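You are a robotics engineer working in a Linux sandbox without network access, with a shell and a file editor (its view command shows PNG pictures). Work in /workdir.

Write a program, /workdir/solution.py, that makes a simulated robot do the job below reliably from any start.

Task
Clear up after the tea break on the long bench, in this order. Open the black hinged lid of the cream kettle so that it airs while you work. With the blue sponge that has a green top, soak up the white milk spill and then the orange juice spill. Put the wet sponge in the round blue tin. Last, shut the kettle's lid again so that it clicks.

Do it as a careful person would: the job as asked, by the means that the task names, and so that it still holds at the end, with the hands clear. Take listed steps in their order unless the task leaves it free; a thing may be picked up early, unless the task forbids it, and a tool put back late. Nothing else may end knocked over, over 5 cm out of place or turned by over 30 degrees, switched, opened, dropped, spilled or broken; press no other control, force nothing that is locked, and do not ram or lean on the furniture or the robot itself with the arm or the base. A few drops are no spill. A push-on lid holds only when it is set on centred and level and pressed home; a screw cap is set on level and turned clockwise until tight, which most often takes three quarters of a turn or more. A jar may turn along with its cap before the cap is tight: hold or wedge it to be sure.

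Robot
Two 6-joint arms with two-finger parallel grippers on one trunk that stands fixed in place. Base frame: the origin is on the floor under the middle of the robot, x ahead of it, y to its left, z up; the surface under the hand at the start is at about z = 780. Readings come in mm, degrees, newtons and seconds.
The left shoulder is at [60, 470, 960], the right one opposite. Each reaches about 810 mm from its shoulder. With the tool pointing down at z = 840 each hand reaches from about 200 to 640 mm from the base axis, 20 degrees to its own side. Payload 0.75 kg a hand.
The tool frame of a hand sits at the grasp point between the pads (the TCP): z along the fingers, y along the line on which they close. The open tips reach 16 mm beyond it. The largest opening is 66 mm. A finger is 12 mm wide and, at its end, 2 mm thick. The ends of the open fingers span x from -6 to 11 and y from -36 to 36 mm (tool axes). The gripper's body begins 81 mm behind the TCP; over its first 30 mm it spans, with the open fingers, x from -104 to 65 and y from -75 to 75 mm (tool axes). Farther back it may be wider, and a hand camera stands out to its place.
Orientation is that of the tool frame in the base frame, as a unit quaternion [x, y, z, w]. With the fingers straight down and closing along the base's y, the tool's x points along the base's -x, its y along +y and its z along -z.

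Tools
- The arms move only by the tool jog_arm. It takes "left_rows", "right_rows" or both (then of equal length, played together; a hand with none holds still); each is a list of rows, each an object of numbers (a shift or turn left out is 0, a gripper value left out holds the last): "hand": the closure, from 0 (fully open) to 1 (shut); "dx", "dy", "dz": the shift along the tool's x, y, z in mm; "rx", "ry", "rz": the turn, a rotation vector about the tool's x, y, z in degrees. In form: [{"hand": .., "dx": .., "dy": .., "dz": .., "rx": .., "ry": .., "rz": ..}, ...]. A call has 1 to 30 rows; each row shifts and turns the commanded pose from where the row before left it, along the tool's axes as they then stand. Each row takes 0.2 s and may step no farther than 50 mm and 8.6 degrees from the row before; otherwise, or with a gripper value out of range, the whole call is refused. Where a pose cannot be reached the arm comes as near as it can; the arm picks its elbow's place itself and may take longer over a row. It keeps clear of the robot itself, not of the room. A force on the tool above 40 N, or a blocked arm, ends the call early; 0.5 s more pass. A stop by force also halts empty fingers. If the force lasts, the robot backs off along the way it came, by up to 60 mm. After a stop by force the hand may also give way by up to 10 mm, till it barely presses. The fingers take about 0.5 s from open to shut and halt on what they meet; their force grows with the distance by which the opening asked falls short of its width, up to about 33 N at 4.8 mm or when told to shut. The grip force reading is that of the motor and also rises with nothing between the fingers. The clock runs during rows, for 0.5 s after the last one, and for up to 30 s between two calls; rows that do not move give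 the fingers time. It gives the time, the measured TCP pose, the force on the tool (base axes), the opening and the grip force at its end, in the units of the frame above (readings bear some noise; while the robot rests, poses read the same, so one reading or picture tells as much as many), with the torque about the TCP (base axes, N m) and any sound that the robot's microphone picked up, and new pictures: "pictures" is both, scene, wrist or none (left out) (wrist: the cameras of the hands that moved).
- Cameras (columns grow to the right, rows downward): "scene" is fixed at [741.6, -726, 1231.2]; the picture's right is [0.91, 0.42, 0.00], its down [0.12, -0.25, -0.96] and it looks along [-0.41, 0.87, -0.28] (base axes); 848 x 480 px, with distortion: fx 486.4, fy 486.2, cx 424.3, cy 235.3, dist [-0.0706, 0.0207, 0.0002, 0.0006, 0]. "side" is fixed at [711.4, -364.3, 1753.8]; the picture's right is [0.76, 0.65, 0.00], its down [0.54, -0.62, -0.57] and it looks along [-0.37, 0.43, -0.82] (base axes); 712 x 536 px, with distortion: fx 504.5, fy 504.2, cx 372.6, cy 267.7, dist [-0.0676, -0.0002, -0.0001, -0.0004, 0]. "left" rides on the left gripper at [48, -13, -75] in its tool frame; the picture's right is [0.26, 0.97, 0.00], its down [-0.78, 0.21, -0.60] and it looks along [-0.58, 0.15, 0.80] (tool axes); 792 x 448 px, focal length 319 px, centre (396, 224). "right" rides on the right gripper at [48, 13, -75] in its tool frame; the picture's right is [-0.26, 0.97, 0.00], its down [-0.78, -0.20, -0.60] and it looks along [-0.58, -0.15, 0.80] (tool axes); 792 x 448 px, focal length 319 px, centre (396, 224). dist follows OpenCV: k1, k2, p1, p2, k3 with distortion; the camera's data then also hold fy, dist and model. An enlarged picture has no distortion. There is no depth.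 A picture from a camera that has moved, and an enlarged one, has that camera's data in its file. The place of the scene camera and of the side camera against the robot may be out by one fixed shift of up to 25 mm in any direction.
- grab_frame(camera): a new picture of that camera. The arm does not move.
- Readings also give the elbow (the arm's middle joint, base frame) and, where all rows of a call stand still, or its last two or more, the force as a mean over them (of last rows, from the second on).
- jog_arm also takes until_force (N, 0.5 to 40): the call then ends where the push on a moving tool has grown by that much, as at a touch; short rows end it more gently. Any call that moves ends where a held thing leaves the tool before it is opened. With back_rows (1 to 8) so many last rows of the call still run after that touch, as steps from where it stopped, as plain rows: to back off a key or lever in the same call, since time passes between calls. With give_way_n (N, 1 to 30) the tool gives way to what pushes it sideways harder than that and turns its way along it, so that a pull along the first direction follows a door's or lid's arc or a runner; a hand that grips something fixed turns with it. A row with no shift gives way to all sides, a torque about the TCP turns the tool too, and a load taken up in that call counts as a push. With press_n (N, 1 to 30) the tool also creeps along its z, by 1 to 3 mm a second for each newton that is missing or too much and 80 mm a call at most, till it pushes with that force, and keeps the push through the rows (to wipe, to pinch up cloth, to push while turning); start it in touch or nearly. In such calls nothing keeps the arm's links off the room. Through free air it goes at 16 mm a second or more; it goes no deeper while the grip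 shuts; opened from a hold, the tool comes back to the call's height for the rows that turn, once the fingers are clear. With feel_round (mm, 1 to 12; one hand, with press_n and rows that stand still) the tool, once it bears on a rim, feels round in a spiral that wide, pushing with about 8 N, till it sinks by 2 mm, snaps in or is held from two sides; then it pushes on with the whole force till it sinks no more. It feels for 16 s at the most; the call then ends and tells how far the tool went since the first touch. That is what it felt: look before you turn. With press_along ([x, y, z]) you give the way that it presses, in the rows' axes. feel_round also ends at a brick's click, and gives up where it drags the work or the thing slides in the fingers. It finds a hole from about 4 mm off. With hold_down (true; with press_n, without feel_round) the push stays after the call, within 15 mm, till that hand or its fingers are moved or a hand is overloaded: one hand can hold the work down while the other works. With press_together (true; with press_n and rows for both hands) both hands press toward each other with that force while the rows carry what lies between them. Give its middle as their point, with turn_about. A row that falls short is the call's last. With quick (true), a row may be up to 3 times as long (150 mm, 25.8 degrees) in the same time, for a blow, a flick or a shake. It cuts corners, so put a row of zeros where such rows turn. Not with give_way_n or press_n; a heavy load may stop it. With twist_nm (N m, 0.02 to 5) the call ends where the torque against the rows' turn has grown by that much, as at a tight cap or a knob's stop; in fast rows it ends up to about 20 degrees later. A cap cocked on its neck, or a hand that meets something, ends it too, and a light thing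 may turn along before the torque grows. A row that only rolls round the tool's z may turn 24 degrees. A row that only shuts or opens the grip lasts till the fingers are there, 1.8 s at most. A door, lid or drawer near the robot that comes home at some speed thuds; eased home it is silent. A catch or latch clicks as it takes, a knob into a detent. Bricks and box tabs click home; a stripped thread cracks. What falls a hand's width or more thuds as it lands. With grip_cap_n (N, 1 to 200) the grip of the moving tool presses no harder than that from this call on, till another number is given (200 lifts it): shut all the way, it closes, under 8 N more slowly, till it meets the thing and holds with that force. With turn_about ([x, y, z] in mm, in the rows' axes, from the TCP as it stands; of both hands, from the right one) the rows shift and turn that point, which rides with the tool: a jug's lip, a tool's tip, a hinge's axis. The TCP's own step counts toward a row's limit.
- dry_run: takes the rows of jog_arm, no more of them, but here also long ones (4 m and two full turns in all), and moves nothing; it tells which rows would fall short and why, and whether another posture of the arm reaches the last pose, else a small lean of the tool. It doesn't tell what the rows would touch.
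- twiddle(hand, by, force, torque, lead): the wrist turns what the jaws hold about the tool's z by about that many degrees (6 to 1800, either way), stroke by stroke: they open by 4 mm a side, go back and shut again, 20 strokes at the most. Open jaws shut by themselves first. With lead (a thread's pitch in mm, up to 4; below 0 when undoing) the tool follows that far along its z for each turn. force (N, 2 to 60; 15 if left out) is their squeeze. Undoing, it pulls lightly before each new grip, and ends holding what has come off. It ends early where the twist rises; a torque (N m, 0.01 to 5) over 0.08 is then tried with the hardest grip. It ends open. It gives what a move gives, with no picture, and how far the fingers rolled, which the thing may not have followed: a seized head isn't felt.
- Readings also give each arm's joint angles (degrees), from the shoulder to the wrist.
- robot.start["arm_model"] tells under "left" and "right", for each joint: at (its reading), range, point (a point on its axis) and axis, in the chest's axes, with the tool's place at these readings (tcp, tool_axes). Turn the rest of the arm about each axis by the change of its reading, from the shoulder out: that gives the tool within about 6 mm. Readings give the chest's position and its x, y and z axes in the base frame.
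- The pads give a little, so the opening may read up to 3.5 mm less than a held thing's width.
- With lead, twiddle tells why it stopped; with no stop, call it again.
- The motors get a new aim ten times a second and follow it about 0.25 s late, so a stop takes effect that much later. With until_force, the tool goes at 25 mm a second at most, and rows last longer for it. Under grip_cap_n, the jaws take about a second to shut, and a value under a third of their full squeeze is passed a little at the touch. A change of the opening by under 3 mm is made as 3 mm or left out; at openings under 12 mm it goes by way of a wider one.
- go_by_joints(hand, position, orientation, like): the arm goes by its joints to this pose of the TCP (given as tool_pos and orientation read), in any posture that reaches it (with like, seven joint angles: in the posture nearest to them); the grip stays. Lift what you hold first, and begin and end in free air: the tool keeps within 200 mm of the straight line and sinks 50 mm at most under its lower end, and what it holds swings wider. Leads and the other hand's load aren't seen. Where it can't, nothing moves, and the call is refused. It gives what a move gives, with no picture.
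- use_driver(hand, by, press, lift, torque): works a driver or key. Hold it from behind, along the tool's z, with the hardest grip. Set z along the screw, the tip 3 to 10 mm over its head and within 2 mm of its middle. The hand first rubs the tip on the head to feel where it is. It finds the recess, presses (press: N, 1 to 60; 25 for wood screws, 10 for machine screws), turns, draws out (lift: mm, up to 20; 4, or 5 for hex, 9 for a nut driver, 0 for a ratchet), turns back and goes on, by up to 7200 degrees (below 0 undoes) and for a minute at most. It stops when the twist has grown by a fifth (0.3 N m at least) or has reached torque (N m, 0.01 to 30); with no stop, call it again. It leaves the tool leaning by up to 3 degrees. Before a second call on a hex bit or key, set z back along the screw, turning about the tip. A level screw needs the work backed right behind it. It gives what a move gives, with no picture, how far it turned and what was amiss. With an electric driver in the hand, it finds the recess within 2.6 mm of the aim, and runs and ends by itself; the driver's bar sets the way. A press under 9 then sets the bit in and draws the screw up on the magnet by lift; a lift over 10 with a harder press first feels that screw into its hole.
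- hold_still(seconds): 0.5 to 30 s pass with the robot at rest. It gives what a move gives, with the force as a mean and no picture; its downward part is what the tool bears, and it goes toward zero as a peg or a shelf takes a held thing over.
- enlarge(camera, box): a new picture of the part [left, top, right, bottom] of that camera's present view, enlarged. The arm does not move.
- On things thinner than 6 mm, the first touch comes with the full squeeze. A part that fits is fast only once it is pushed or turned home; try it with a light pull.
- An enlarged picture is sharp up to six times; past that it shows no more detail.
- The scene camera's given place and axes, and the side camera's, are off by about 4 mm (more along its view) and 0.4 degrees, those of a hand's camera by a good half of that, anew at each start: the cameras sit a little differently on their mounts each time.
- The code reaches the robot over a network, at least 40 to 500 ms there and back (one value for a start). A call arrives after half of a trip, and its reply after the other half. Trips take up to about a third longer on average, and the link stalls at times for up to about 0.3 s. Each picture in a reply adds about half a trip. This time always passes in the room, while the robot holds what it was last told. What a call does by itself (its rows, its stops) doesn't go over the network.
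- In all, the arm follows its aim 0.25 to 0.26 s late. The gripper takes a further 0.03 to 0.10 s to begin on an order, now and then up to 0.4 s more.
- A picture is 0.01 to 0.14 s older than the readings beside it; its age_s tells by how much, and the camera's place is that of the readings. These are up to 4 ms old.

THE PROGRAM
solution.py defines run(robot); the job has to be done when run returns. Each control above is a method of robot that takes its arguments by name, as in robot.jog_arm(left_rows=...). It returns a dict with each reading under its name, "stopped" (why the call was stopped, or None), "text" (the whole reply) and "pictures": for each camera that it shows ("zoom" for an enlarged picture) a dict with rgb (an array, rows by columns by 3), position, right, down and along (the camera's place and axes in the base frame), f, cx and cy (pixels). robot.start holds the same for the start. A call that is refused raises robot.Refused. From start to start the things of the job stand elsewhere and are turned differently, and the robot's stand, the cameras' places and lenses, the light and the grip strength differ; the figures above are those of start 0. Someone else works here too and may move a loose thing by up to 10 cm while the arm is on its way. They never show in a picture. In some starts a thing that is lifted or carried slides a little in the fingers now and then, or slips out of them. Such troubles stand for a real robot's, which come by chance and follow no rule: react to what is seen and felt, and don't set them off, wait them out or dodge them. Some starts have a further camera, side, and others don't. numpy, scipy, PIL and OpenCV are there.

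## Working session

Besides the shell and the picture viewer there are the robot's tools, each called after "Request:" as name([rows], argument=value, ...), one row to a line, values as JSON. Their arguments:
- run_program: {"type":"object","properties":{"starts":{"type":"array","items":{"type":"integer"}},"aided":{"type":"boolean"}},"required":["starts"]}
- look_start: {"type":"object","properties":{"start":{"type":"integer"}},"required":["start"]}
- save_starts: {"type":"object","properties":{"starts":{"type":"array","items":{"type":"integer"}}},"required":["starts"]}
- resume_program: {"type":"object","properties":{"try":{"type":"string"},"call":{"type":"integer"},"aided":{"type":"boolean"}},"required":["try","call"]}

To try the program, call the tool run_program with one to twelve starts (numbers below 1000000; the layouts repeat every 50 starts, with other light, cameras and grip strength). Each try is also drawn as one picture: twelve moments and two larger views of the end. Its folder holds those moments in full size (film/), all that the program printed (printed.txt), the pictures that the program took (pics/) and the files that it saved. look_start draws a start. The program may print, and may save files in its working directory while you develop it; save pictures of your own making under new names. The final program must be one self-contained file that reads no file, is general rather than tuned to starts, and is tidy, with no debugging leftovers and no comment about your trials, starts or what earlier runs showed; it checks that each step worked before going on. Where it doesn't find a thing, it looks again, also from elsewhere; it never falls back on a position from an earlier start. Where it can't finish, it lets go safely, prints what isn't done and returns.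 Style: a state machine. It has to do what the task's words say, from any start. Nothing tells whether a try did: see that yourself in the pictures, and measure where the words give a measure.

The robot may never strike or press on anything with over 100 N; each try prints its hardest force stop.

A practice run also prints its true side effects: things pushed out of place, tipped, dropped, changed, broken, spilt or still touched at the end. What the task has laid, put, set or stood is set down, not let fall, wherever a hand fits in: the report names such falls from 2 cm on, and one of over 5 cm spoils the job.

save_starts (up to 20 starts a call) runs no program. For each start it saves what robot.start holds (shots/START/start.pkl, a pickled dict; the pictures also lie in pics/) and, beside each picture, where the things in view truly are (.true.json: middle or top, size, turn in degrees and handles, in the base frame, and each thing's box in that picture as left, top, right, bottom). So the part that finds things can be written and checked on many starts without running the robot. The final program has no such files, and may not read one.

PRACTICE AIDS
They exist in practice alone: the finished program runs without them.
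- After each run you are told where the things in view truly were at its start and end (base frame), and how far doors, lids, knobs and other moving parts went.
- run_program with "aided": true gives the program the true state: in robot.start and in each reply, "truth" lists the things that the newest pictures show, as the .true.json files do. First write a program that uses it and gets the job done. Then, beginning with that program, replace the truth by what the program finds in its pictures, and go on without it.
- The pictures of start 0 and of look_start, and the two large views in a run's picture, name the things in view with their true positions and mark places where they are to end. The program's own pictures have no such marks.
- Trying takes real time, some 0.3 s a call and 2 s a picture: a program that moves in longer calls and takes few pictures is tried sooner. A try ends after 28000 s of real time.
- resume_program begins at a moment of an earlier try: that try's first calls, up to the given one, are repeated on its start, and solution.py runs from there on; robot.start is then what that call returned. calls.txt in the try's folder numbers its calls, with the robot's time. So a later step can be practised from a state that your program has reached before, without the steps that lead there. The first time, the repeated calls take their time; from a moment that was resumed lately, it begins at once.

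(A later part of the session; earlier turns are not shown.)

```bash
cd /workdir && ls && wc -l src/* && cat mk.sh build.sh ed.py && cat src/a_head.py src/b_kin.py src/c_view.py
```

```text
__pycache__
an1.py
an2.py
an3.py
an4.py
an5.py
an6.py
armview.py
build.sh
dat.py
dev
devlib.py
ed.py
exp
gm.py
kcal.py
kd.py
kfits.pkl
lagdat.py
lags.pkl
lib.py
lib0.py
lid.pkl
m13.pkl
mk.sh
mont.py
n.sh
p1.py
p2.py
p3.py
pics
pr.sh
rows.pkl
runs
shots
sight.pkl
smoke.py
solution.py
src
src_018
start0
summ.py
sv.py
t1.py
t10.py
t11.py
t12.py
t13.py
t14.py
t15.py
t16.py
t17.py
t18.py
t19.py
t2.py
t20.py
t21.py
t22.py
t23.py
t24.py
t25.py
t26.py
t27.py
t28.py
t29.py
t3.py
t30.py
t31.py
t32.py
t33.py
t34.py
t35.py
t36.py
t37.py
t38.py
t39.py
t4.py
t5.py
t6.py
t7.py
t8.py
t9.py
v
   79 src/a_head.py
   79 src/b_kin.py
  130 src/c_view.py
  190 src/d_fit.py
  101 src/e_kettle.py
   58 src/f_sponge.py
   99 src/g_tin.py
  142 src/h_room.py
  114 src/i_arm.py
   99 src/j_grasp.py
  608 src/m_job.py
 1699 total
#!/bin/bash
cd /workdir; ./build.sh
if [ -n "$1" ]; then cat src/*.py dev/rec.py dev/$1.py > solution.py; else cat src/*.py > solution.py; fi
python -m py_compile solution.py
#!/bin/bash
cd /workdir; cat src/*.py > lib.py
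def sub(f,a,b,n=1):
    f='/workdir/src/'+f; s=open(f).read(); assert s.count(a)>=1,(f,a); open(f,'w').write(s.replace(a,b,n))
def between(f,a,b,new):
    f='/workdir/src/'+f; s=open(f).read(); i=s.index(a); j=s.index(b,i); open(f,'w').write(s[:i]+new+s[j:])
from collections import Counter
from copy import copy
from itertools import product

import cv2
import numpy as np
from scipy.ndimage import gaussian_filter, map_coordinates, uniform_filter1d
from scipy.optimize import least_squares
from scipy.spatial.transform import Rotation

BENCH = 780.0
UP = np.array([0.0, 0.0, 1.0])
DOWN = np.diag([-1.0, 1.0, -1.0])
RANDOM = np.random.default_rng(0)


class Trouble(Exception):
    """A step could not be carried out as planned."""


# ---------------------------------------------------------------- geometry

def turn(x=0.0, y=0.0, z=0.0):
    """Rotation matrix of a rotation vector in degrees."""
    return Rotation.from_rotvec([x, y, z], degrees=True).as_matrix()


def turn_vector(matrix):
    return Rotation.from_matrix(matrix).as_rotvec(degrees=True)


def unit(v):
    return v / (np.linalg.norm(v, axis=-1, keepdims=True) + 1e-9)


def bearing(v):
    return np.degrees(np.arctan2(v[1], v[0]))


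def wrapped(angle, period=360.0):
    return (angle + period / 2) % period - period / 2


def tool_axes(heading, pitch=0.0):
    """Fingers down, then swung toward the heading by pitch; the camera looks toward the heading."""
    return turn(z=heading) @ turn(y=-pitch) @ DOWN


def ring(radius, z, count=72, x=0.0):
    a = np.linspace(0, 2 * np.pi, count, endpoint=False)
    return np.c_[x + radius * np.cos(a), radius * np.sin(a), np.full(count, float(z))]


def rings(profile, count=72, x=0.0):
    return np.vstack([ring(radius, z, count, x) for radius, z in profile])


def arc(radius, z, half_angle, count):
    a = np.radians(np.linspace(-half_angle, half_angle, count))
    return np.c_[radius * np.cos(a), radius * np.sin(a), np.full(count, float(z))]


def bench_grid(step):
    """Points of the bench in front of the robot."""
    x, y = np.meshgrid(np.arange(200, 820, step), np.arange(-650, 650, step))
    return np.c_[x.ravel(), y.ravel(), np.full(x.size, BENCH)]


def peaks(places, scores, apart, count):
    """Indices of the best scores whose places lie apart from each other."""
    scores, found = scores.copy(), []
    for _ in range(count):
        found.append(scores.argmax())
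        scores[np.linalg.norm(places - places[found[-1]], axis=1) < apart] = -np.inf
    return found


def on_bench(point):
    return 200 < point[0] < 820 and abs(point[1]) < 650


# ---------------------------------------------------------------- the arms' geometry

SIDES = ("left", "right")
SHOULDERS = {"left": np.array([60.0, 470.0, 960.0]), "right": np.array([60.0, -470.0, 960.0])}
UPPER_ARM, FOREARM, HAND = np.array([60.0, 0.0, 300.0]), 300.0, 199.7
# The joint ranges in use: they keep the elbow and the wrist bent.
JOINTS_LOW = np.array([-150.0, -90.0, 27.0, -165.0, 15.0, -168.0])
JOINTS_HIGH = np.array([150.0, 65.0, 168.0, 165.0, 120.0, 168.0])
SHOULDER_UP = np.array([0.0, -1.0, 0.0, 0.0, 0.0, 0.0])
OPENING = 66.0
FINGERTIP = np.array([3.8, 0.0, 16.0])

# Balls (x, y, z, radius) that fill each link, in that link's frame.
UPPER_ARM_BALLS = np.array([(0, 0, z, 28) for z in (150, 200, 250, 290)], float)
FOREARM_BALLS = np.array([(0, side * y, z, 23) for side in (-1, 1) for y, z in ((26, -15), (26, 20), (22, 55), (17, 90))]
                         + [(0, 0, 125, 32), (0, 0, 155, 28), (0, 0, 185, 26), (0, 0, 220, 35), (0, 0, 260, 39),
                            (0, 0, 300, 42)], float)
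HAND_BALLS = np.array([(0, 0, -168, 36), (0, 0, -135, 36), (-82, 0, -118, 32), (-50, 0, -130, 24), (48, 0, -75, 27)]
                      + [(x, y, -91, 23) for x in (-11, 11) for y in (-52, -26, 0, 26, 52)], float)
FINGER_BALLS = np.array([(3.8, 2, 11, 6), (3.8, 5, -3, 9), (3.8, 8, -19, 13), (4, 11, -35, 16), (9, 15, -52, 22)], float)


def hinge(axis, angles):
    """Rotation matrices about a coordinate axis, for an array of angles."""
    c, s = np.cos(np.radians(angles)), np.sin(np.radians(angles))
    i, j = (axis + 1) % 3, (axis + 2) % 3
    matrix = np.zeros(np.shape(angles) + (3, 3))
    matrix[..., axis, axis], matrix[..., i, i], matrix[..., j, j] = 1, c, c
    matrix[..., i, j], matrix[..., j, i] = -s, s
    return matrix


def placed(points, position, axes):
    """Points of a frame, in the base frame; position and axes may be stacks."""
    return position[..., None, :] + points @ np.swapaxes(axes, -1, -2)


def links(side, joints):
    """Position and axes of the upper arm, the forearm and the tool."""
    q = np.moveaxis(joints, -1, 0)
    upper = hinge(2, q[0]) @ hinge(1, q[1])
    fore = upper @ hinge(1, q[2])
    tool = fore @ hinge(2, q[3]) @ hinge(1, q[4]) @ hinge(2, q[5])
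    elbow = SHOULDERS[side] + upper @ UPPER_ARM
    return (SHOULDERS[side], upper), (elbow, fore), (elbow + FOREARM * fore[..., 2] + HAND * tool[..., 2], tool)


def pose_of(side, joints):
    return links(side, joints)[2]


def joints_for(side, position, axes):
    """Joint angles of tool poses; for a pose that is too far, the elbow comes out straight."""
    wrist = position - HAND * axes[..., 2] - SHOULDERS[side]
    upper, span = np.linalg.norm(UPPER_ARM), np.linalg.norm(wrist, axis=-1)
    crank = np.arctan2(UPPER_ARM[0], UPPER_ARM[2])
    at_shoulder = np.arccos(np.clip((upper ** 2 + span ** 2 - FOREARM ** 2) / (2 * upper * span), -1, 1))
    at_elbow = np.arccos(np.clip((upper ** 2 + FOREARM ** 2 - span ** 2) / (2 * upper * FOREARM), -1, 1))
    yaw, lift, bend = np.degrees([np.arctan2(wrist[..., 1], wrist[..., 0]),
                                  np.arccos(wrist[..., 2] / span) - at_shoulder - crank, np.pi - at_elbow + crank])
    m = np.swapaxes(hinge(2, yaw) @ hinge(1, lift + bend), -1, -2) @ axes
    twist, pitch, roll = np.degrees([np.arctan2(m[..., 1, 2], m[..., 0, 2]), np.arccos(np.clip(m[..., 2, 2], -1, 1)),
                                     np.arctan2(m[..., 2, 1], -m[..., 2, 0])])
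    return np.stack(np.broadcast_arrays(yaw, lift, bend, twist, pitch, roll), -1)


def joint_room(joints):
    """Degrees left to the nearest end of a range; below zero the pose is out of reach."""
    return np.minimum(joints - JOINTS_LOW, JOINTS_HIGH - joints).min(-1)


def arm_balls(side, joints, gap, load=()):
    """Centres and radii of the balls of an arm and of what it carries."""
    finger = FINGER_BALLS + [0, gap / 2, 0, 0]
    parts = UPPER_ARM_BALLS, FOREARM_BALLS, np.vstack([HAND_BALLS, finger, finger * [1, -1, 1, 1], *load])
    centres = [placed(part[:, :3], *frame) for part, frame in zip(parts, links(side, joints))]
    return np.concatenate(centres, -2), np.concatenate([part[:, 3] for part in parts])


# ---------------------------------------------------------------- hand cameras

PICTURE = (448, 792)
FOCAL = 319.4
CENTRE = np.array([395.5, 223.5])
LENS = np.array([47.75, 12.7, -75.3])
LENS_AXES = np.array([[-0.256, 0.9666, 0.0], [-0.7756, -0.2054, -0.5969], [-0.577, -0.1528, 0.8023]])
# Sharp edges of the open fingers, as the right camera sees them (tool frame).
FINGER_EDGES = np.array([
    [[8.54, -33.35, 16], [11.27, -41.48, 2]], [[8.13, -32.49, 16], [-0.76, -32.69, 16]],
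    [[-2.13, -33.18, 16], [-8.41, -34.39, -6]], [[9.10, 34.57, 16], [13.39, 42.23, -4]],
    [[8.77, 33.52, 16], [-0.50, 33.32, 16]], [[-1.87, 33.57, 16], [-5.45, 34.15, -10]]])
# Convex parts of one finger; y counts from its pad.
FINGER_PARTS = [np.array([[x, y, z] for xs, ys, z in part for x in xs for y in ys]) for part in (
    [((-1.4, 9.1), (0, 1.5), 16), ((-13, 22), (0, 28), -46), ((-13, 22), (0, 33), -58)],
    [((15, 22), (3, 28), -41), ((15, 28), (3, 30), -46), ((15, 31), (3, 32), -52), ((15, 28), (0, 36), -66)])]


class Camera:
    """A hand camera, in its tool's frame."""

    def __init__(self, side):
        self.mirror = np.array([1.0, 1.0 if side == "right" else -1.0, 1.0])
        self.axes = LENS_AXES * self.mirror * np.array([[self.mirror[1]], [1], [1]])
        self.lens = LENS * self.mirror
        self.evidence = [0.0] * len(FINGER_EDGES)
        self.pictures = 0

    def pixels(self, points, lens=None):
        q = (points - (self.lens if lens is None else lens)) @ self.axes.T
        return CENTRE + FOCAL * q[..., :2] / np.maximum(q[..., 2:], 1.0)

    def rays(self, uv):
        uv = np.asarray(uv, float)
        return np.concatenate([(uv - CENTRE) / FOCAL, np.ones(uv.shape[:-1] + (1,))], -1) @ self.axes

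    def calibrate(self, rgb):
        """Find where the lens sits on its mount from the edges of the open fingers."""
        tone = np.log(rgb.astype(np.float32) + 12)
        gx, gy = (gaussian_filter(tone, (1, 1, 0), order=o) for o in ((0, 1, 0), (1, 0, 0)))
        edges = FINGER_EDGES * self.mirror
        for i, (a, b) in enumerate(edges):
            along = unit(self.pixels(b) - self.pixels(a))
            self.evidence[i] = self.evidence[i] + np.sqrt(np.linalg.norm(gy * along[0] - gx * along[1], axis=-1))
        lens = LENS * self.mirror
        for span, step, order in ((8, 0.8, 1), (1, 0.125, 3)):
            steps = np.arange(-span, span + 0.01, step)
            tries = lens + np.stack(np.meshgrid(steps, steps, steps), -1).reshape(-1, 3)
            score = 0
            for evidence, (a, b) in zip(self.evidence, edges):
                uv = self.pixels(np.linspace(a, b, 14), tries[:, None])
                score = score + map_coordinates(evidence, [uv[..., 1], uv[..., 0]], order=order).mean(1)
            lens = tries[np.argmax(score)]
        self.lens = lens
        self.pictures += 1

    def fingers(self, shape, gap):
        mask = np.zeros(shape[:2], np.uint8)
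        for part in FINGER_PARTS:
            for side in (1, -1):
                uv = self.pixels((part + [0, gap / 2, 0]) * [1, side, 1])
                cv2.fillConvexPoly(mask, cv2.convexHull(np.int32(np.round(uv))), 1)
        return cv2.dilate(mask, np.ones((11, 11), np.uint8)) > 0


class View:
    """One picture with the hand's pose for it. A fit may find the hand tilted further, by `error` about its TCP."""

    def __init__(self, arm, rgb):
        self.arm, self.camera, self.motors = arm, arm.camera, arm.motors
        self.position, self.axes = arm.position, arm.axes
        self.rgb = gaussian_filter(rgb.astype(np.float32), (0.8, 0.8, 0))
        self.tone = np.log(self.rgb + 12)
        self.hidden = self.camera.fingers(rgb.shape, arm.gap)
        self.hidden[:3] = self.hidden[-3:] = self.hidden[:, :3] = self.hidden[:, -3:] = True
        red, green, blue = np.moveaxis(self.rgb, -1, 0)
        self.grey = self.rgb.mean(2)
        self.bright = self.grey > 2.0 * np.percentile(self.grey[~self.hidden], 35)
        self.green = (green > 1.25 * red) & (green > 1.15 * blue) & (2 * green - red - blue > 24)
        self.blue = (blue > 1.9 * red + 8) & (blue > 1.3 * green)
        self.foam = self.blue | self.bright & (blue > 1.42 * red) & (blue > 1.15 * green)
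        self.orange = (red > 1.2 * green) & (red > 1.5 * blue + 10) & (green < 2.7 * blue)

    def refresh(self):
        """Take up the arm's latest calibration."""
        self.position, self.axes = pose_of(self.arm.side, self.motors + self.arm.offsets)

    def behind(self, centres, radii):
        """This view less what these balls hide."""
        self.refresh()
        view, mask = copy(self), self.hidden.astype(np.uint8)
        depths = (centres - self.eye()) @ self.axes @ self.camera.axes[2]
        for uv, depth, radius in zip(self.pixels(centres), depths, radii):
            stretch = np.hypot(1, np.linalg.norm(uv - CENTRE) / FOCAL)
            if depth > radius and stretch < 2.5:
                cv2.circle(mask, np.int32(uv), int(FOCAL * stretch * radius / depth) + 2, 1, -1)
        view.hidden = mask > 0
        return view

    def eye(self, error=(0, 0, 0)):
        return self.position + turn(*error) @ self.axes @ self.camera.lens

    def pixels(self, points, error=(0, 0, 0)):
        return self.camera.pixels((points - self.position) @ (turn(*error) @ self.axes))

    def on_level(self, uv, z):
        """Where the rays of these pixels meet the height z."""
        rays, eye = self.camera.rays(uv) @ self.axes.T, self.eye()
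        return eye + rays * (z - eye[2]) / np.minimum(rays[..., 2:], -0.05)

    def at(self, image, uv):
        """Nearest pixels of an image; what lies outside the picture reads as its border."""
        height, width = self.hidden.shape
        return image[np.clip(uv[..., 1] + 0.5, 0, height - 1).astype(int),
                     np.clip(uv[..., 0] + 0.5, 0, width - 1).astype(int)]

    def shows(self, uv):
        return ~self.at(self.hidden, uv)

    def likeness(self, places, patches, error=(0, 0, 0)):
        """How well each place meets the patches: (points, mask), with the points' x axis toward the camera."""
        facing = hinge(2, bearing((self.eye(error) - places).T))
        score = 1.0
        for points, mask in patches:
            uv = self.pixels(placed(points, places, facing), error)
            shown = self.shows(uv)
            score = score * (self.at(mask, uv) & shown).sum(1) / (shown.sum(1) + 3)
        return score
```

```bash
cd /workdir && cat src/d_fit.py src/e_kettle.py src/f_sponge.py
```

```text
# ---------------------------------------------------------------- fitting known shapes to edges

BLUE_EDGE, GREEN_EDGE, SPONGE_EDGE = unit(np.array([[-1.0, 0.0, 1.0], [-0.5, 1.0, -0.5], [-1.0, 0.6, 0.4]]))


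class Fit:
    """A shape's place as one view shows it: x, y, z of its foot, heading, the view's tilt (2), a joint angle."""

    def __init__(self, view, shape, state):
        self.view, self.shape, self.state = view, shape, np.array(state, float)
        self.match, self.count, self.information = 0.0, 0, None

    origin = property(lambda self: self.state[:3])
    heading = property(lambda self: self.state[3])
    error = property(lambda self: np.array([self.state[4], self.state[5], 0.0]))
    angle = property(lambda self: self.state[6])

    def world(self, points):
        return points @ turn(z=self.heading).T + self.origin

    def pixels(self, points):
        return self.view.pixels(self.world(points), self.error)

    def eye(self):
        return (self.view.eye(self.error) - self.origin) @ turn(z=self.heading)

    def reading(self, position, axes):
        """What the arm will read when the tool stands at this pose in the shape's frame."""
        return self.world(position), turn(*-self.error) @ turn(z=self.heading) @ axes

    def fingertip(self):
        tip = self.view.position + turn(*self.error) @ self.view.axes @ FINGERTIP
        return (tip - self.origin) @ turn(z=self.heading)

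    def outline(self, points, spacing=5.0):
        """Points along the silhouette of a convex cloud, with their outward normals in the picture."""
        uv = self.pixels(points)
        corners = cv2.convexHull(uv.astype(np.float32), returnPoints=False)[:, 0]
        corners = np.r_[corners, corners[0]]
        travel = np.r_[0, np.cumsum(np.linalg.norm(np.diff(uv[corners], axis=0), axis=1))]
        marks = np.linspace(0, travel[-1], int(np.clip(travel[-1] / spacing, 16, 200)), endpoint=False)
        index = np.minimum(np.searchsorted(travel, marks, side="right"), len(corners) - 1)
        a, b = corners[index - 1], corners[index]
        share = (marks - travel[index - 1]) / (travel[index] - travel[index - 1] + 1e-9)
        normals = unit((uv[b] - uv[a])[:, ::-1] * [1, -1])
        return points[a] + share[:, None] * (points[b] - points[a]), normals

    def curve(self, points, outward):
        """Normals in the picture of a closed curve, on the side of the given offsets."""
        uv = self.pixels(points)
        normals = unit((np.roll(uv, -1, 0) - np.roll(uv, 1, 0))[:, ::-1] * [1, -1])
        return normals * np.sign(((self.pixels(points + outward) - uv) * normals).sum(1))[:, None]

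    def edges(self, reach):
        """The shape's edges in view, each with the offset and strength of the picture's edge next to it."""
        points, normals, polarity, moving = self.shape.edges(self)
        uv = self.pixels(self.shape.posed(points, moving, self.angle))
        keep = self.view.shows(uv)
        keep[0] = True
        points, normals, polarity, moving, uv = (a[keep] for a in (points, normals, polarity, moving, uv))
        offsets = np.arange(-reach - 1, reach + 1.01, 0.5)
        probes = uv[:, None] + offsets[:, None] * normals[:, None]
        sideways = 1.5 * normals[:, None, ::-1] * [1, -1]
        tone = sum(cv2.remap(self.view.tone, (probes + k * sideways).astype(np.float32), None, cv2.INTER_LINEAR,
                             borderMode=cv2.BORDER_REPLICATE) for k in (-1, 0, 1)) / 3
        drop = (tone[:, :-4] - tone[:, 4:]) / 2
        signed = (drop * polarity[:, None]).sum(-1) + self.shape.SHEEN * np.abs(drop.mean(-1))
        strength = np.where(polarity.any(1)[:, None], signed, np.linalg.norm(drop, axis=-1))
        strength = np.maximum(strength, 0) * self.view.shows(probes[:, 2:-2])
        offsets = offsets[2:-2]
        peak = (strength >= np.roll(strength, 1, 1)) & (strength >= np.roll(strength, -1, 1))
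        peak[:, [0, -1]] = False
        merit = peak * strength / (strength + 0.12) * np.exp(-(offsets / reach) ** 2)
        best, rows = np.clip(merit.argmax(1), 1, len(offsets) - 2), np.arange(len(uv))
        before, top, after = (strength[rows, best + k] for k in (-1, 0, 1))
        found = offsets[best] + 0.25 * np.clip((after - before) / np.maximum(2 * top - before - after, 1e-6), -1, 1)
        weight = np.clip((top * (merit.max(1) > 0) - 0.025) / 0.06, 0, 1)
        return points, moving, normals, uv + found[:, None] * normals, found, weight

    def refine(self, reaches=(24, 18, 12, 8, 5, 3, 3), angle_spread=0.01):
        prior = np.array([*self.state[:2], BENCH, self.heading, 0, 0, self.angle])
        spread = np.array([100, 100, 6, 100, 4, 4, angle_spread])
        for reach in reaches:
            points, moving, normals, targets, found, weight = self.edges(reach)
            if weight.sum() < 15:
                return self
            scale = 0.3 + reach / 5

            def misses(state):
                uv = Fit(self.view, self.shape, state).pixels(self.shape.posed(points, moving, state[6]))
                return ((uv - targets) * normals).sum(1) / scale

            for _ in range(3):
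                miss = misses(self.state)
                slopes = np.stack([(misses(self.state + 0.01 * step) - miss) / 0.01 for step in np.eye(7)], 1)
                trust = 0.4 * weight / (1 + miss ** 2) ** 1.5
                self.information = slopes.T @ (slopes * trust[:, None]) + np.diag(spread ** -2.0)
                self.state -= np.linalg.solve(self.information, slopes.T @ (trust * miss) + (self.state - prior) / spread ** 2)
        return self.rate()

    def rate(self, reach=3, width=1.3):
        *_, found, weight = self.edges(reach)
        self.count = len(found)
        self.match = (weight * np.exp(-(found / width) ** 2 / 2)).sum() / (len(found) + 10)
        return self


def joined(parts):
    """Edge lists (points, normals, polarity, moving) as one."""
    return (np.vstack([p[0] for p in parts]), np.vstack([p[1] for p in parts]),
            np.vstack([np.tile(p[2], (len(p[0]), 1)) for p in parts]),
            np.concatenate([np.full(len(p[0]), p[3]) for p in parts]))


def best_fit(view, shape, states, angle_spread=0.01):
    """The best of the fits that begin at these states."""
    fits = [Fit(view, shape, state).refine((28, 18, 11, 7, 4)) for state in states]
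    return max(fits, key=lambda fit: fit.match).refine((8, 5, 3, 3), angle_spread)


def scattered(state, count, scale=1.0):
    """A state and others near it."""
    noise = RANDOM.normal(size=(count, 7)) * [4, 4, 3, 3, 2.5, 2.5, 0] * scale
    noise[0] = 0
    return np.asarray(state, float) + noise


class Calibration:
    """Estimates by how much each joint stands off its reading, from all sightings of things that stood still."""
    OFFSET_SPREAD = np.array([1.0, 1.0, 1.2, 2.5, 2.5, 2.5])
    FIT_SPREAD = np.array([2.0, 2.0, 1.5, 1.3, 0.6, 0.6])

    def __init__(self, arms):
        self.arms = arms
        self.sightings, self.places, self.latest = [], [], {}

    def moved(self, name):
        self.latest.pop(name, None)

    @staticmethod
    def restated(state, pose, new_pose):
        """A fit's state, had the hand stood at the new pose."""
        fitted = turn(*state[4:6]) @ pose[1]
        yaw = turn_vector(new_pose[1] @ fitted.T)[2]
        spin = turn(z=yaw)
        return np.r_[new_pose[0] + spin @ (state[:3] - pose[0]), state[3] + yaw,
                     turn_vector(spin @ fitted @ new_pose[1].T)[:2]]

    def add(self, name, fit):
        """Take in a fit, then restate it and its view with the better offsets.
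        Where no likely offsets reconcile it with the thing's earlier sightings, the thing has been moved."""
        view = fit.view
        spread = 9 * np.linalg.inv(fit.information)[:6, :6] + np.diag(self.FIT_SPREAD ** 2)
        sighting = (SIDES.index(view.arm.side), view.motors, (view.position, view.axes), fit.state.copy(),
                    fit.shape.PERIOD, np.linalg.inv(np.linalg.cholesky(spread)))
        index = len(self.places)
        solution = self.solved((index, *sighting), [fit.state[[0, 1, 3]]])
        if name in self.latest:
            unmoved = self.solved((self.latest[name], *sighting), [])
            if globals().get("REC"): REC[0].job.note("cal", name, view.arm.side[0], unmoved.cost - solution.cost, fit.origin[:2] - self.places[self.latest[name]][:2])
            if unmoved.cost < solution.cost + 8:
                index, solution = self.latest[name], unmoved
        self.latest[name] = index
        self.sightings.append((index, *sighting))
        self.places = list(solution.x[12:].reshape(-1, 3))
        for side, offsets in zip(SIDES, solution.x[:12].reshape(2, 6)):
            self.arms[side].offsets = offsets
        pose = view.position, view.axes
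        view.refresh()
        fit.state[:6] = self.restated(fit.state, pose, (view.position, view.axes))

    def standing(self):
        """Place and heading of each thing that has been seen since it last moved."""
        return {name: np.insert(self.places[index], 2, BENCH) for name, index in self.latest.items()}

    def solved(self, sighting, new_places):
        def misses(values):
            offsets, places = values[:12].reshape(2, 6), values[12:].reshape(-1, 3)
            rows = [(offsets / self.OFFSET_SPREAD).ravel()]
            for index, arm, motors, pose, state, period, weights in (*self.sightings, sighting):
                x, y, heading = places[index]
                miss = self.restated(state, pose, pose_of(SIDES[arm], motors + offsets[arm])) - [x, y, BENCH, heading, 0, 0]
                miss[3] = wrapped(miss[3], period)
                rows.append(weights @ miss)
            return np.concatenate(rows)

        start = np.concatenate([self.arms[side].offsets for side in SIDES] + self.places + new_places)
        return least_squares(misses, start, loss="soft_l1", f_scale=1.5, max_nfev=8)


# ---------------------------------------------------------------- the kettle

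def spouted(radius, tip, z):
    """A ring that bulges out to the spout's tip."""
    bulge = np.exp(-(wrapped(np.arange(0, 360, 3.0)) / 18) ** 2)[:, None]
    return ring(1, 0, 120) * (radius + (tip - radius) * bulge) + UP * z


class Kettle:
    """Axis at the origin, spout toward +x, heights over the bench."""
    PERIOD, SHEEN = 360.0, 0.0
    HINGE = np.array([-58.5, 0.0, 199.0])
    KNOB = np.array([14.5, 0.0, 222.0])
    RIM, LID_FRONT = 196.0, 42.0
    BODY = rings([(76, 11), (78, 22), (68, 90), (62.5, 165)])
    BAND, LIP = spouted(58, 77, 192), spouted(58.7, 80, 195.5)
    LID = np.minimum(rings([(57.5, 197.5), (58.5, 199), (57, 201), (46.8, 204.8), (23.4, 208.7)]), [LID_FRONT, 999, 999])
    HEAD = rings([(8.3, 217), (11.3, 220.2), (11.3, 223.8), (8.3, 227)], 36, 13.5)
    CREAM = unit(np.array([1.0, 0.7, 0.0]))
    BODY_BALLS = np.array([(0, 0, 25, 80), (0, 0, 85, 72), (0, 0, 138, 66), (62, 0, 180, 22), (-80, 0, 172, 22),
                           (-112, 0, 165, 22), (-120, 0, 125, 22), (-116, 0, 85, 22), (-95, 0, 45, 24)]
                          + [(*point, 22) for point in ring(40, 180, 10)], float)
    LID_BALLS = np.array([(*point, 13) for point in np.minimum(ring(47, 201, 14), [30, 999, 999])]
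                         + [(0, 0, 202, 18), (*KNOB, 13)], float)

    @classmethod
    def posed(cls, points, moving, angle):
        return np.where(np.reshape(moving, (-1, 1)), (points - cls.HINGE) @ turn(y=-angle).T + cls.HINGE, points)

    @classmethod
    def edges(cls, fit):
        eye = fit.eye()
        lid_eye = cls.posed(eye, True, -fit.angle)[0]

        def clear_of_lid(points):
            points = cls.posed(points, True, -fit.angle)
            share = (cls.HINGE[2] - points[:, 2]) / (lid_eye[2] - points[:, 2])
            cross = points + share[:, None] * (lid_eye - points)
            return (share < 0) | (share > 1) | (np.hypot(*cross[:, :2].T) > 58) | (cross[:, 0] > cls.LID_FRONT + 1)

        parts = []
        points, normals = fit.outline(cls.BODY)
        cross = points + (eye - points) * ((cls.RIM - points[:, 2]) / (eye[2] - points[:, 2]))[:, None]
        beside_rim = np.hypot(*cross[:, :2].T) > 59 + 22 * np.exp(-(bearing(cross.T) / 18) ** 2)
        keep = (points[:, 2] < 160) & clear_of_lid(points) & beside_rim
        parts.append((points[keep], normals[keep], cls.CREAM, False))
        outward = unit(np.cross(np.roll(cls.BAND, -1, 0) - np.roll(cls.BAND, 1, 0), UP))
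        sight = unit(eye - cls.BAND)
        flare = np.clip(np.hypot(*cls.BAND[:, :2].T) - 57, 0, None) / 30
        facing = (sight * outward).sum(1) - flare * sight[:, 2]
        keep = (facing > 0.25) & (cls.BAND[:, 0] > -50)
        parts.append((cls.BAND[keep], fit.curve(cls.BAND, UP)[keep], cls.CREAM, False))
        keep = (facing < 0) & clear_of_lid(cls.LIP)
        parts.append((cls.LIP[keep], fit.curve(cls.LIP, outward)[keep], np.zeros(3), False))
        for cloud in (cls.LID, cls.HEAD):
            points, normals = fit.outline(cls.posed(cloud, True, fit.angle), 4.0)
            keep = clear_of_lid(points) if cloud is cls.HEAD else np.ones(len(points), bool)
            parts.append((cls.posed(points, True, -fit.angle)[keep], normals[keep], np.zeros(3), True))
        return joined(parts)

    @classmethod
    def balls(cls, origin, heading, angle):
        centres = np.vstack([cls.BODY_BALLS[:, :3], cls.posed(cls.LID_BALLS[:, :3], True, angle)])
        return placed(centres, origin, turn(z=heading)), np.r_[cls.BODY_BALLS[:, 3], cls.LID_BALLS[:, 3]]

    @classmethod
    def search(cls, view, angles):
        """The best fit anywhere on the bench: a dark top on a bright body on a dark ground."""
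        flank = np.vstack([arc(radius, z, 55, 5) for radius, z in ((76, 30), (69, 85), (64, 140), (60, 180))])
        patches = (flank, view.bright), (arc(93, 0, 90, 10), ~view.bright), (rings([(22, 203), (44, 203)], 9), ~view.bright)
        places = bench_grid(10.0)
        errors = [(x, y, 0) for x in (-4, 0, 4) for y in (-4, 0, 4)]
        scores = np.array([view.likeness(places, patches, error) for error in errors])
        states = []
        for i in peaks(places, scores.max(0), 60.0, 3):
            states += [[*places[i], heading, *errors[scores[:, i].argmax()][:2], angle]
                       for heading in range(0, 360, 30) for angle in angles]
        return best_fit(view, cls, states)

    @classmethod
    def near(cls, view, state, angles, believed):
        """The best fit near this state. From above the open mouth looks much like the shut lid, so belief counts too."""
        rough = [best_fit(view, cls, scattered([*state, angle], 14)) for angle in angles]
        fits = [best_fit(view, cls, scattered(fit.state, 12, 0.5), 2.0) for fit in rough]
        return max(fits, key=lambda fit: fit.match + 0.07 * (abs(fit.angle - believed) < 45))

    @classmethod
    def knob_pose(cls, angle, back=0.0):
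        """The grip on the knob, closing along the hinge; the hand leans over as the lid rises."""
        axes = tool_axes(180, -min(65.0, 10 + 0.7 * angle))
        return cls.posed(cls.KNOB, True, angle)[0] - (8 + back) * axes[:, 2], axes

    @classmethod
    def spout_pose(cls, facing, back=0.0, lever=0.0):
        """Fingertips in the spout, under the lid's front edge; `lever` rocks them over the spout's lip."""
        axes = turn(y=22) @ tool_axes(facing, 8)
        position = np.array([43.5, 0.0, 186.0]) - axes @ FINGERTIP - back * axes[:, 2]
        lip = np.array([69.0, 0.0, cls.RIM])
        return lip + turn(y=lever) @ (position - lip) + [lever / 4.5, 0, 0], turn(y=lever) @ axes


# ---------------------------------------------------------------- the sponge

def blobs(mask, least):
    """The pixels (u, v) of each connected patch, largest first."""
    count, labels, stats, _ = cv2.connectedComponentsWithStats(mask.astype(np.uint8))
    order = 1 + np.argsort(-stats[1:, cv2.CC_STAT_AREA])
    return [np.argwhere(labels == i)[:, ::-1].astype(float) for i in order[:8] if stats[i, cv2.CC_STAT_AREA] >= least]


def slab(low, high):
    """A layer of the sponge, between these heights."""
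    edge = np.vstack([arc(8, 0, 45, 6) @ turn(z=45 + 90 * i).T + [39.25 * x, 24.15 * y, 0]
                      for i, (x, y) in enumerate(((1, 1), (-1, 1), (-1, -1), (1, -1)))])
    return np.vstack([edge * [0.979, 0.969, 1] + high * UP, edge + (high - 1.5) * UP, edge + max(low, 1.5) * UP])


class Sponge:
    """The sponge lying on one of its faces: long side along x, known by the outline of its upper layer."""
    PERIOD, SHEEN = 180.0, 0.27

    def __init__(self, body, layer, polarity, colours):
        self.body, self.layer, self.polarity, self.colours = body, layer, polarity, colours
        self.size = np.r_[np.ptp(body, axis=0)[:2], body[:, 2].max()]

    @staticmethod
    def posed(points, moving, angle):
        return points

    def edges(self, fit):
        parts = [(*fit.outline(self.layer, 3.0), self.polarity, False)]
        if self is UPRIGHT:
            points, normals = fit.outline(self.body, 4.0)
            low = points[:, 2] < self.size[2] - 12
            parts.append((points[low], normals[low], BLUE_EDGE, False))
        return joined(parts)

    def mask(self, view):
        return np.any([getattr(view, name) for name in self.colours], 0) & ~view.hidden

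    def search(self, view):
        """Fits on the patches of this face's colours."""
        colour = cv2.morphologyEx(self.mask(view).astype(np.uint8), cv2.MORPH_CLOSE, np.ones((5, 5)))
        fits = []
        for patch in blobs(cv2.morphologyEx(colour, cv2.MORPH_OPEN, np.ones((3, 3))), 150)[:4]:
            points = view.on_level(patch, BENCH + self.size[2] - 4)
            (x, y), sides, angle = cv2.minAreaRect(points[:, :2].astype(np.float32))
            if 22 < min(sides) and max(sides) < 190 and on_bench(np.array([x, y])):
                headings = (angle, angle + 90, angle + 45, angle - 45)
                fits.append(best_fit(view, self, np.vstack([scattered([x, y, BENCH, h, 0, 0, 0], 3, 0.7) for h in headings])))
        return fits


UPRIGHT = Sponge(slab(0, 32), slab(25, 32), GREEN_EDGE, ["green"])
UPSIDE_DOWN = Sponge(slab(0, 32), slab(7, 32), BLUE_EDGE, ["foam"])
ON_EDGE = Sponge(*[(slab(0, 32) - 16 * UP) @ turn(x=90).T + 32.15 * UP] * 2, SPONGE_EDGE, ["green", "foam"])
ANY_WAY_UP = UPRIGHT, UPSIDE_DOWN, ON_EDGE
```

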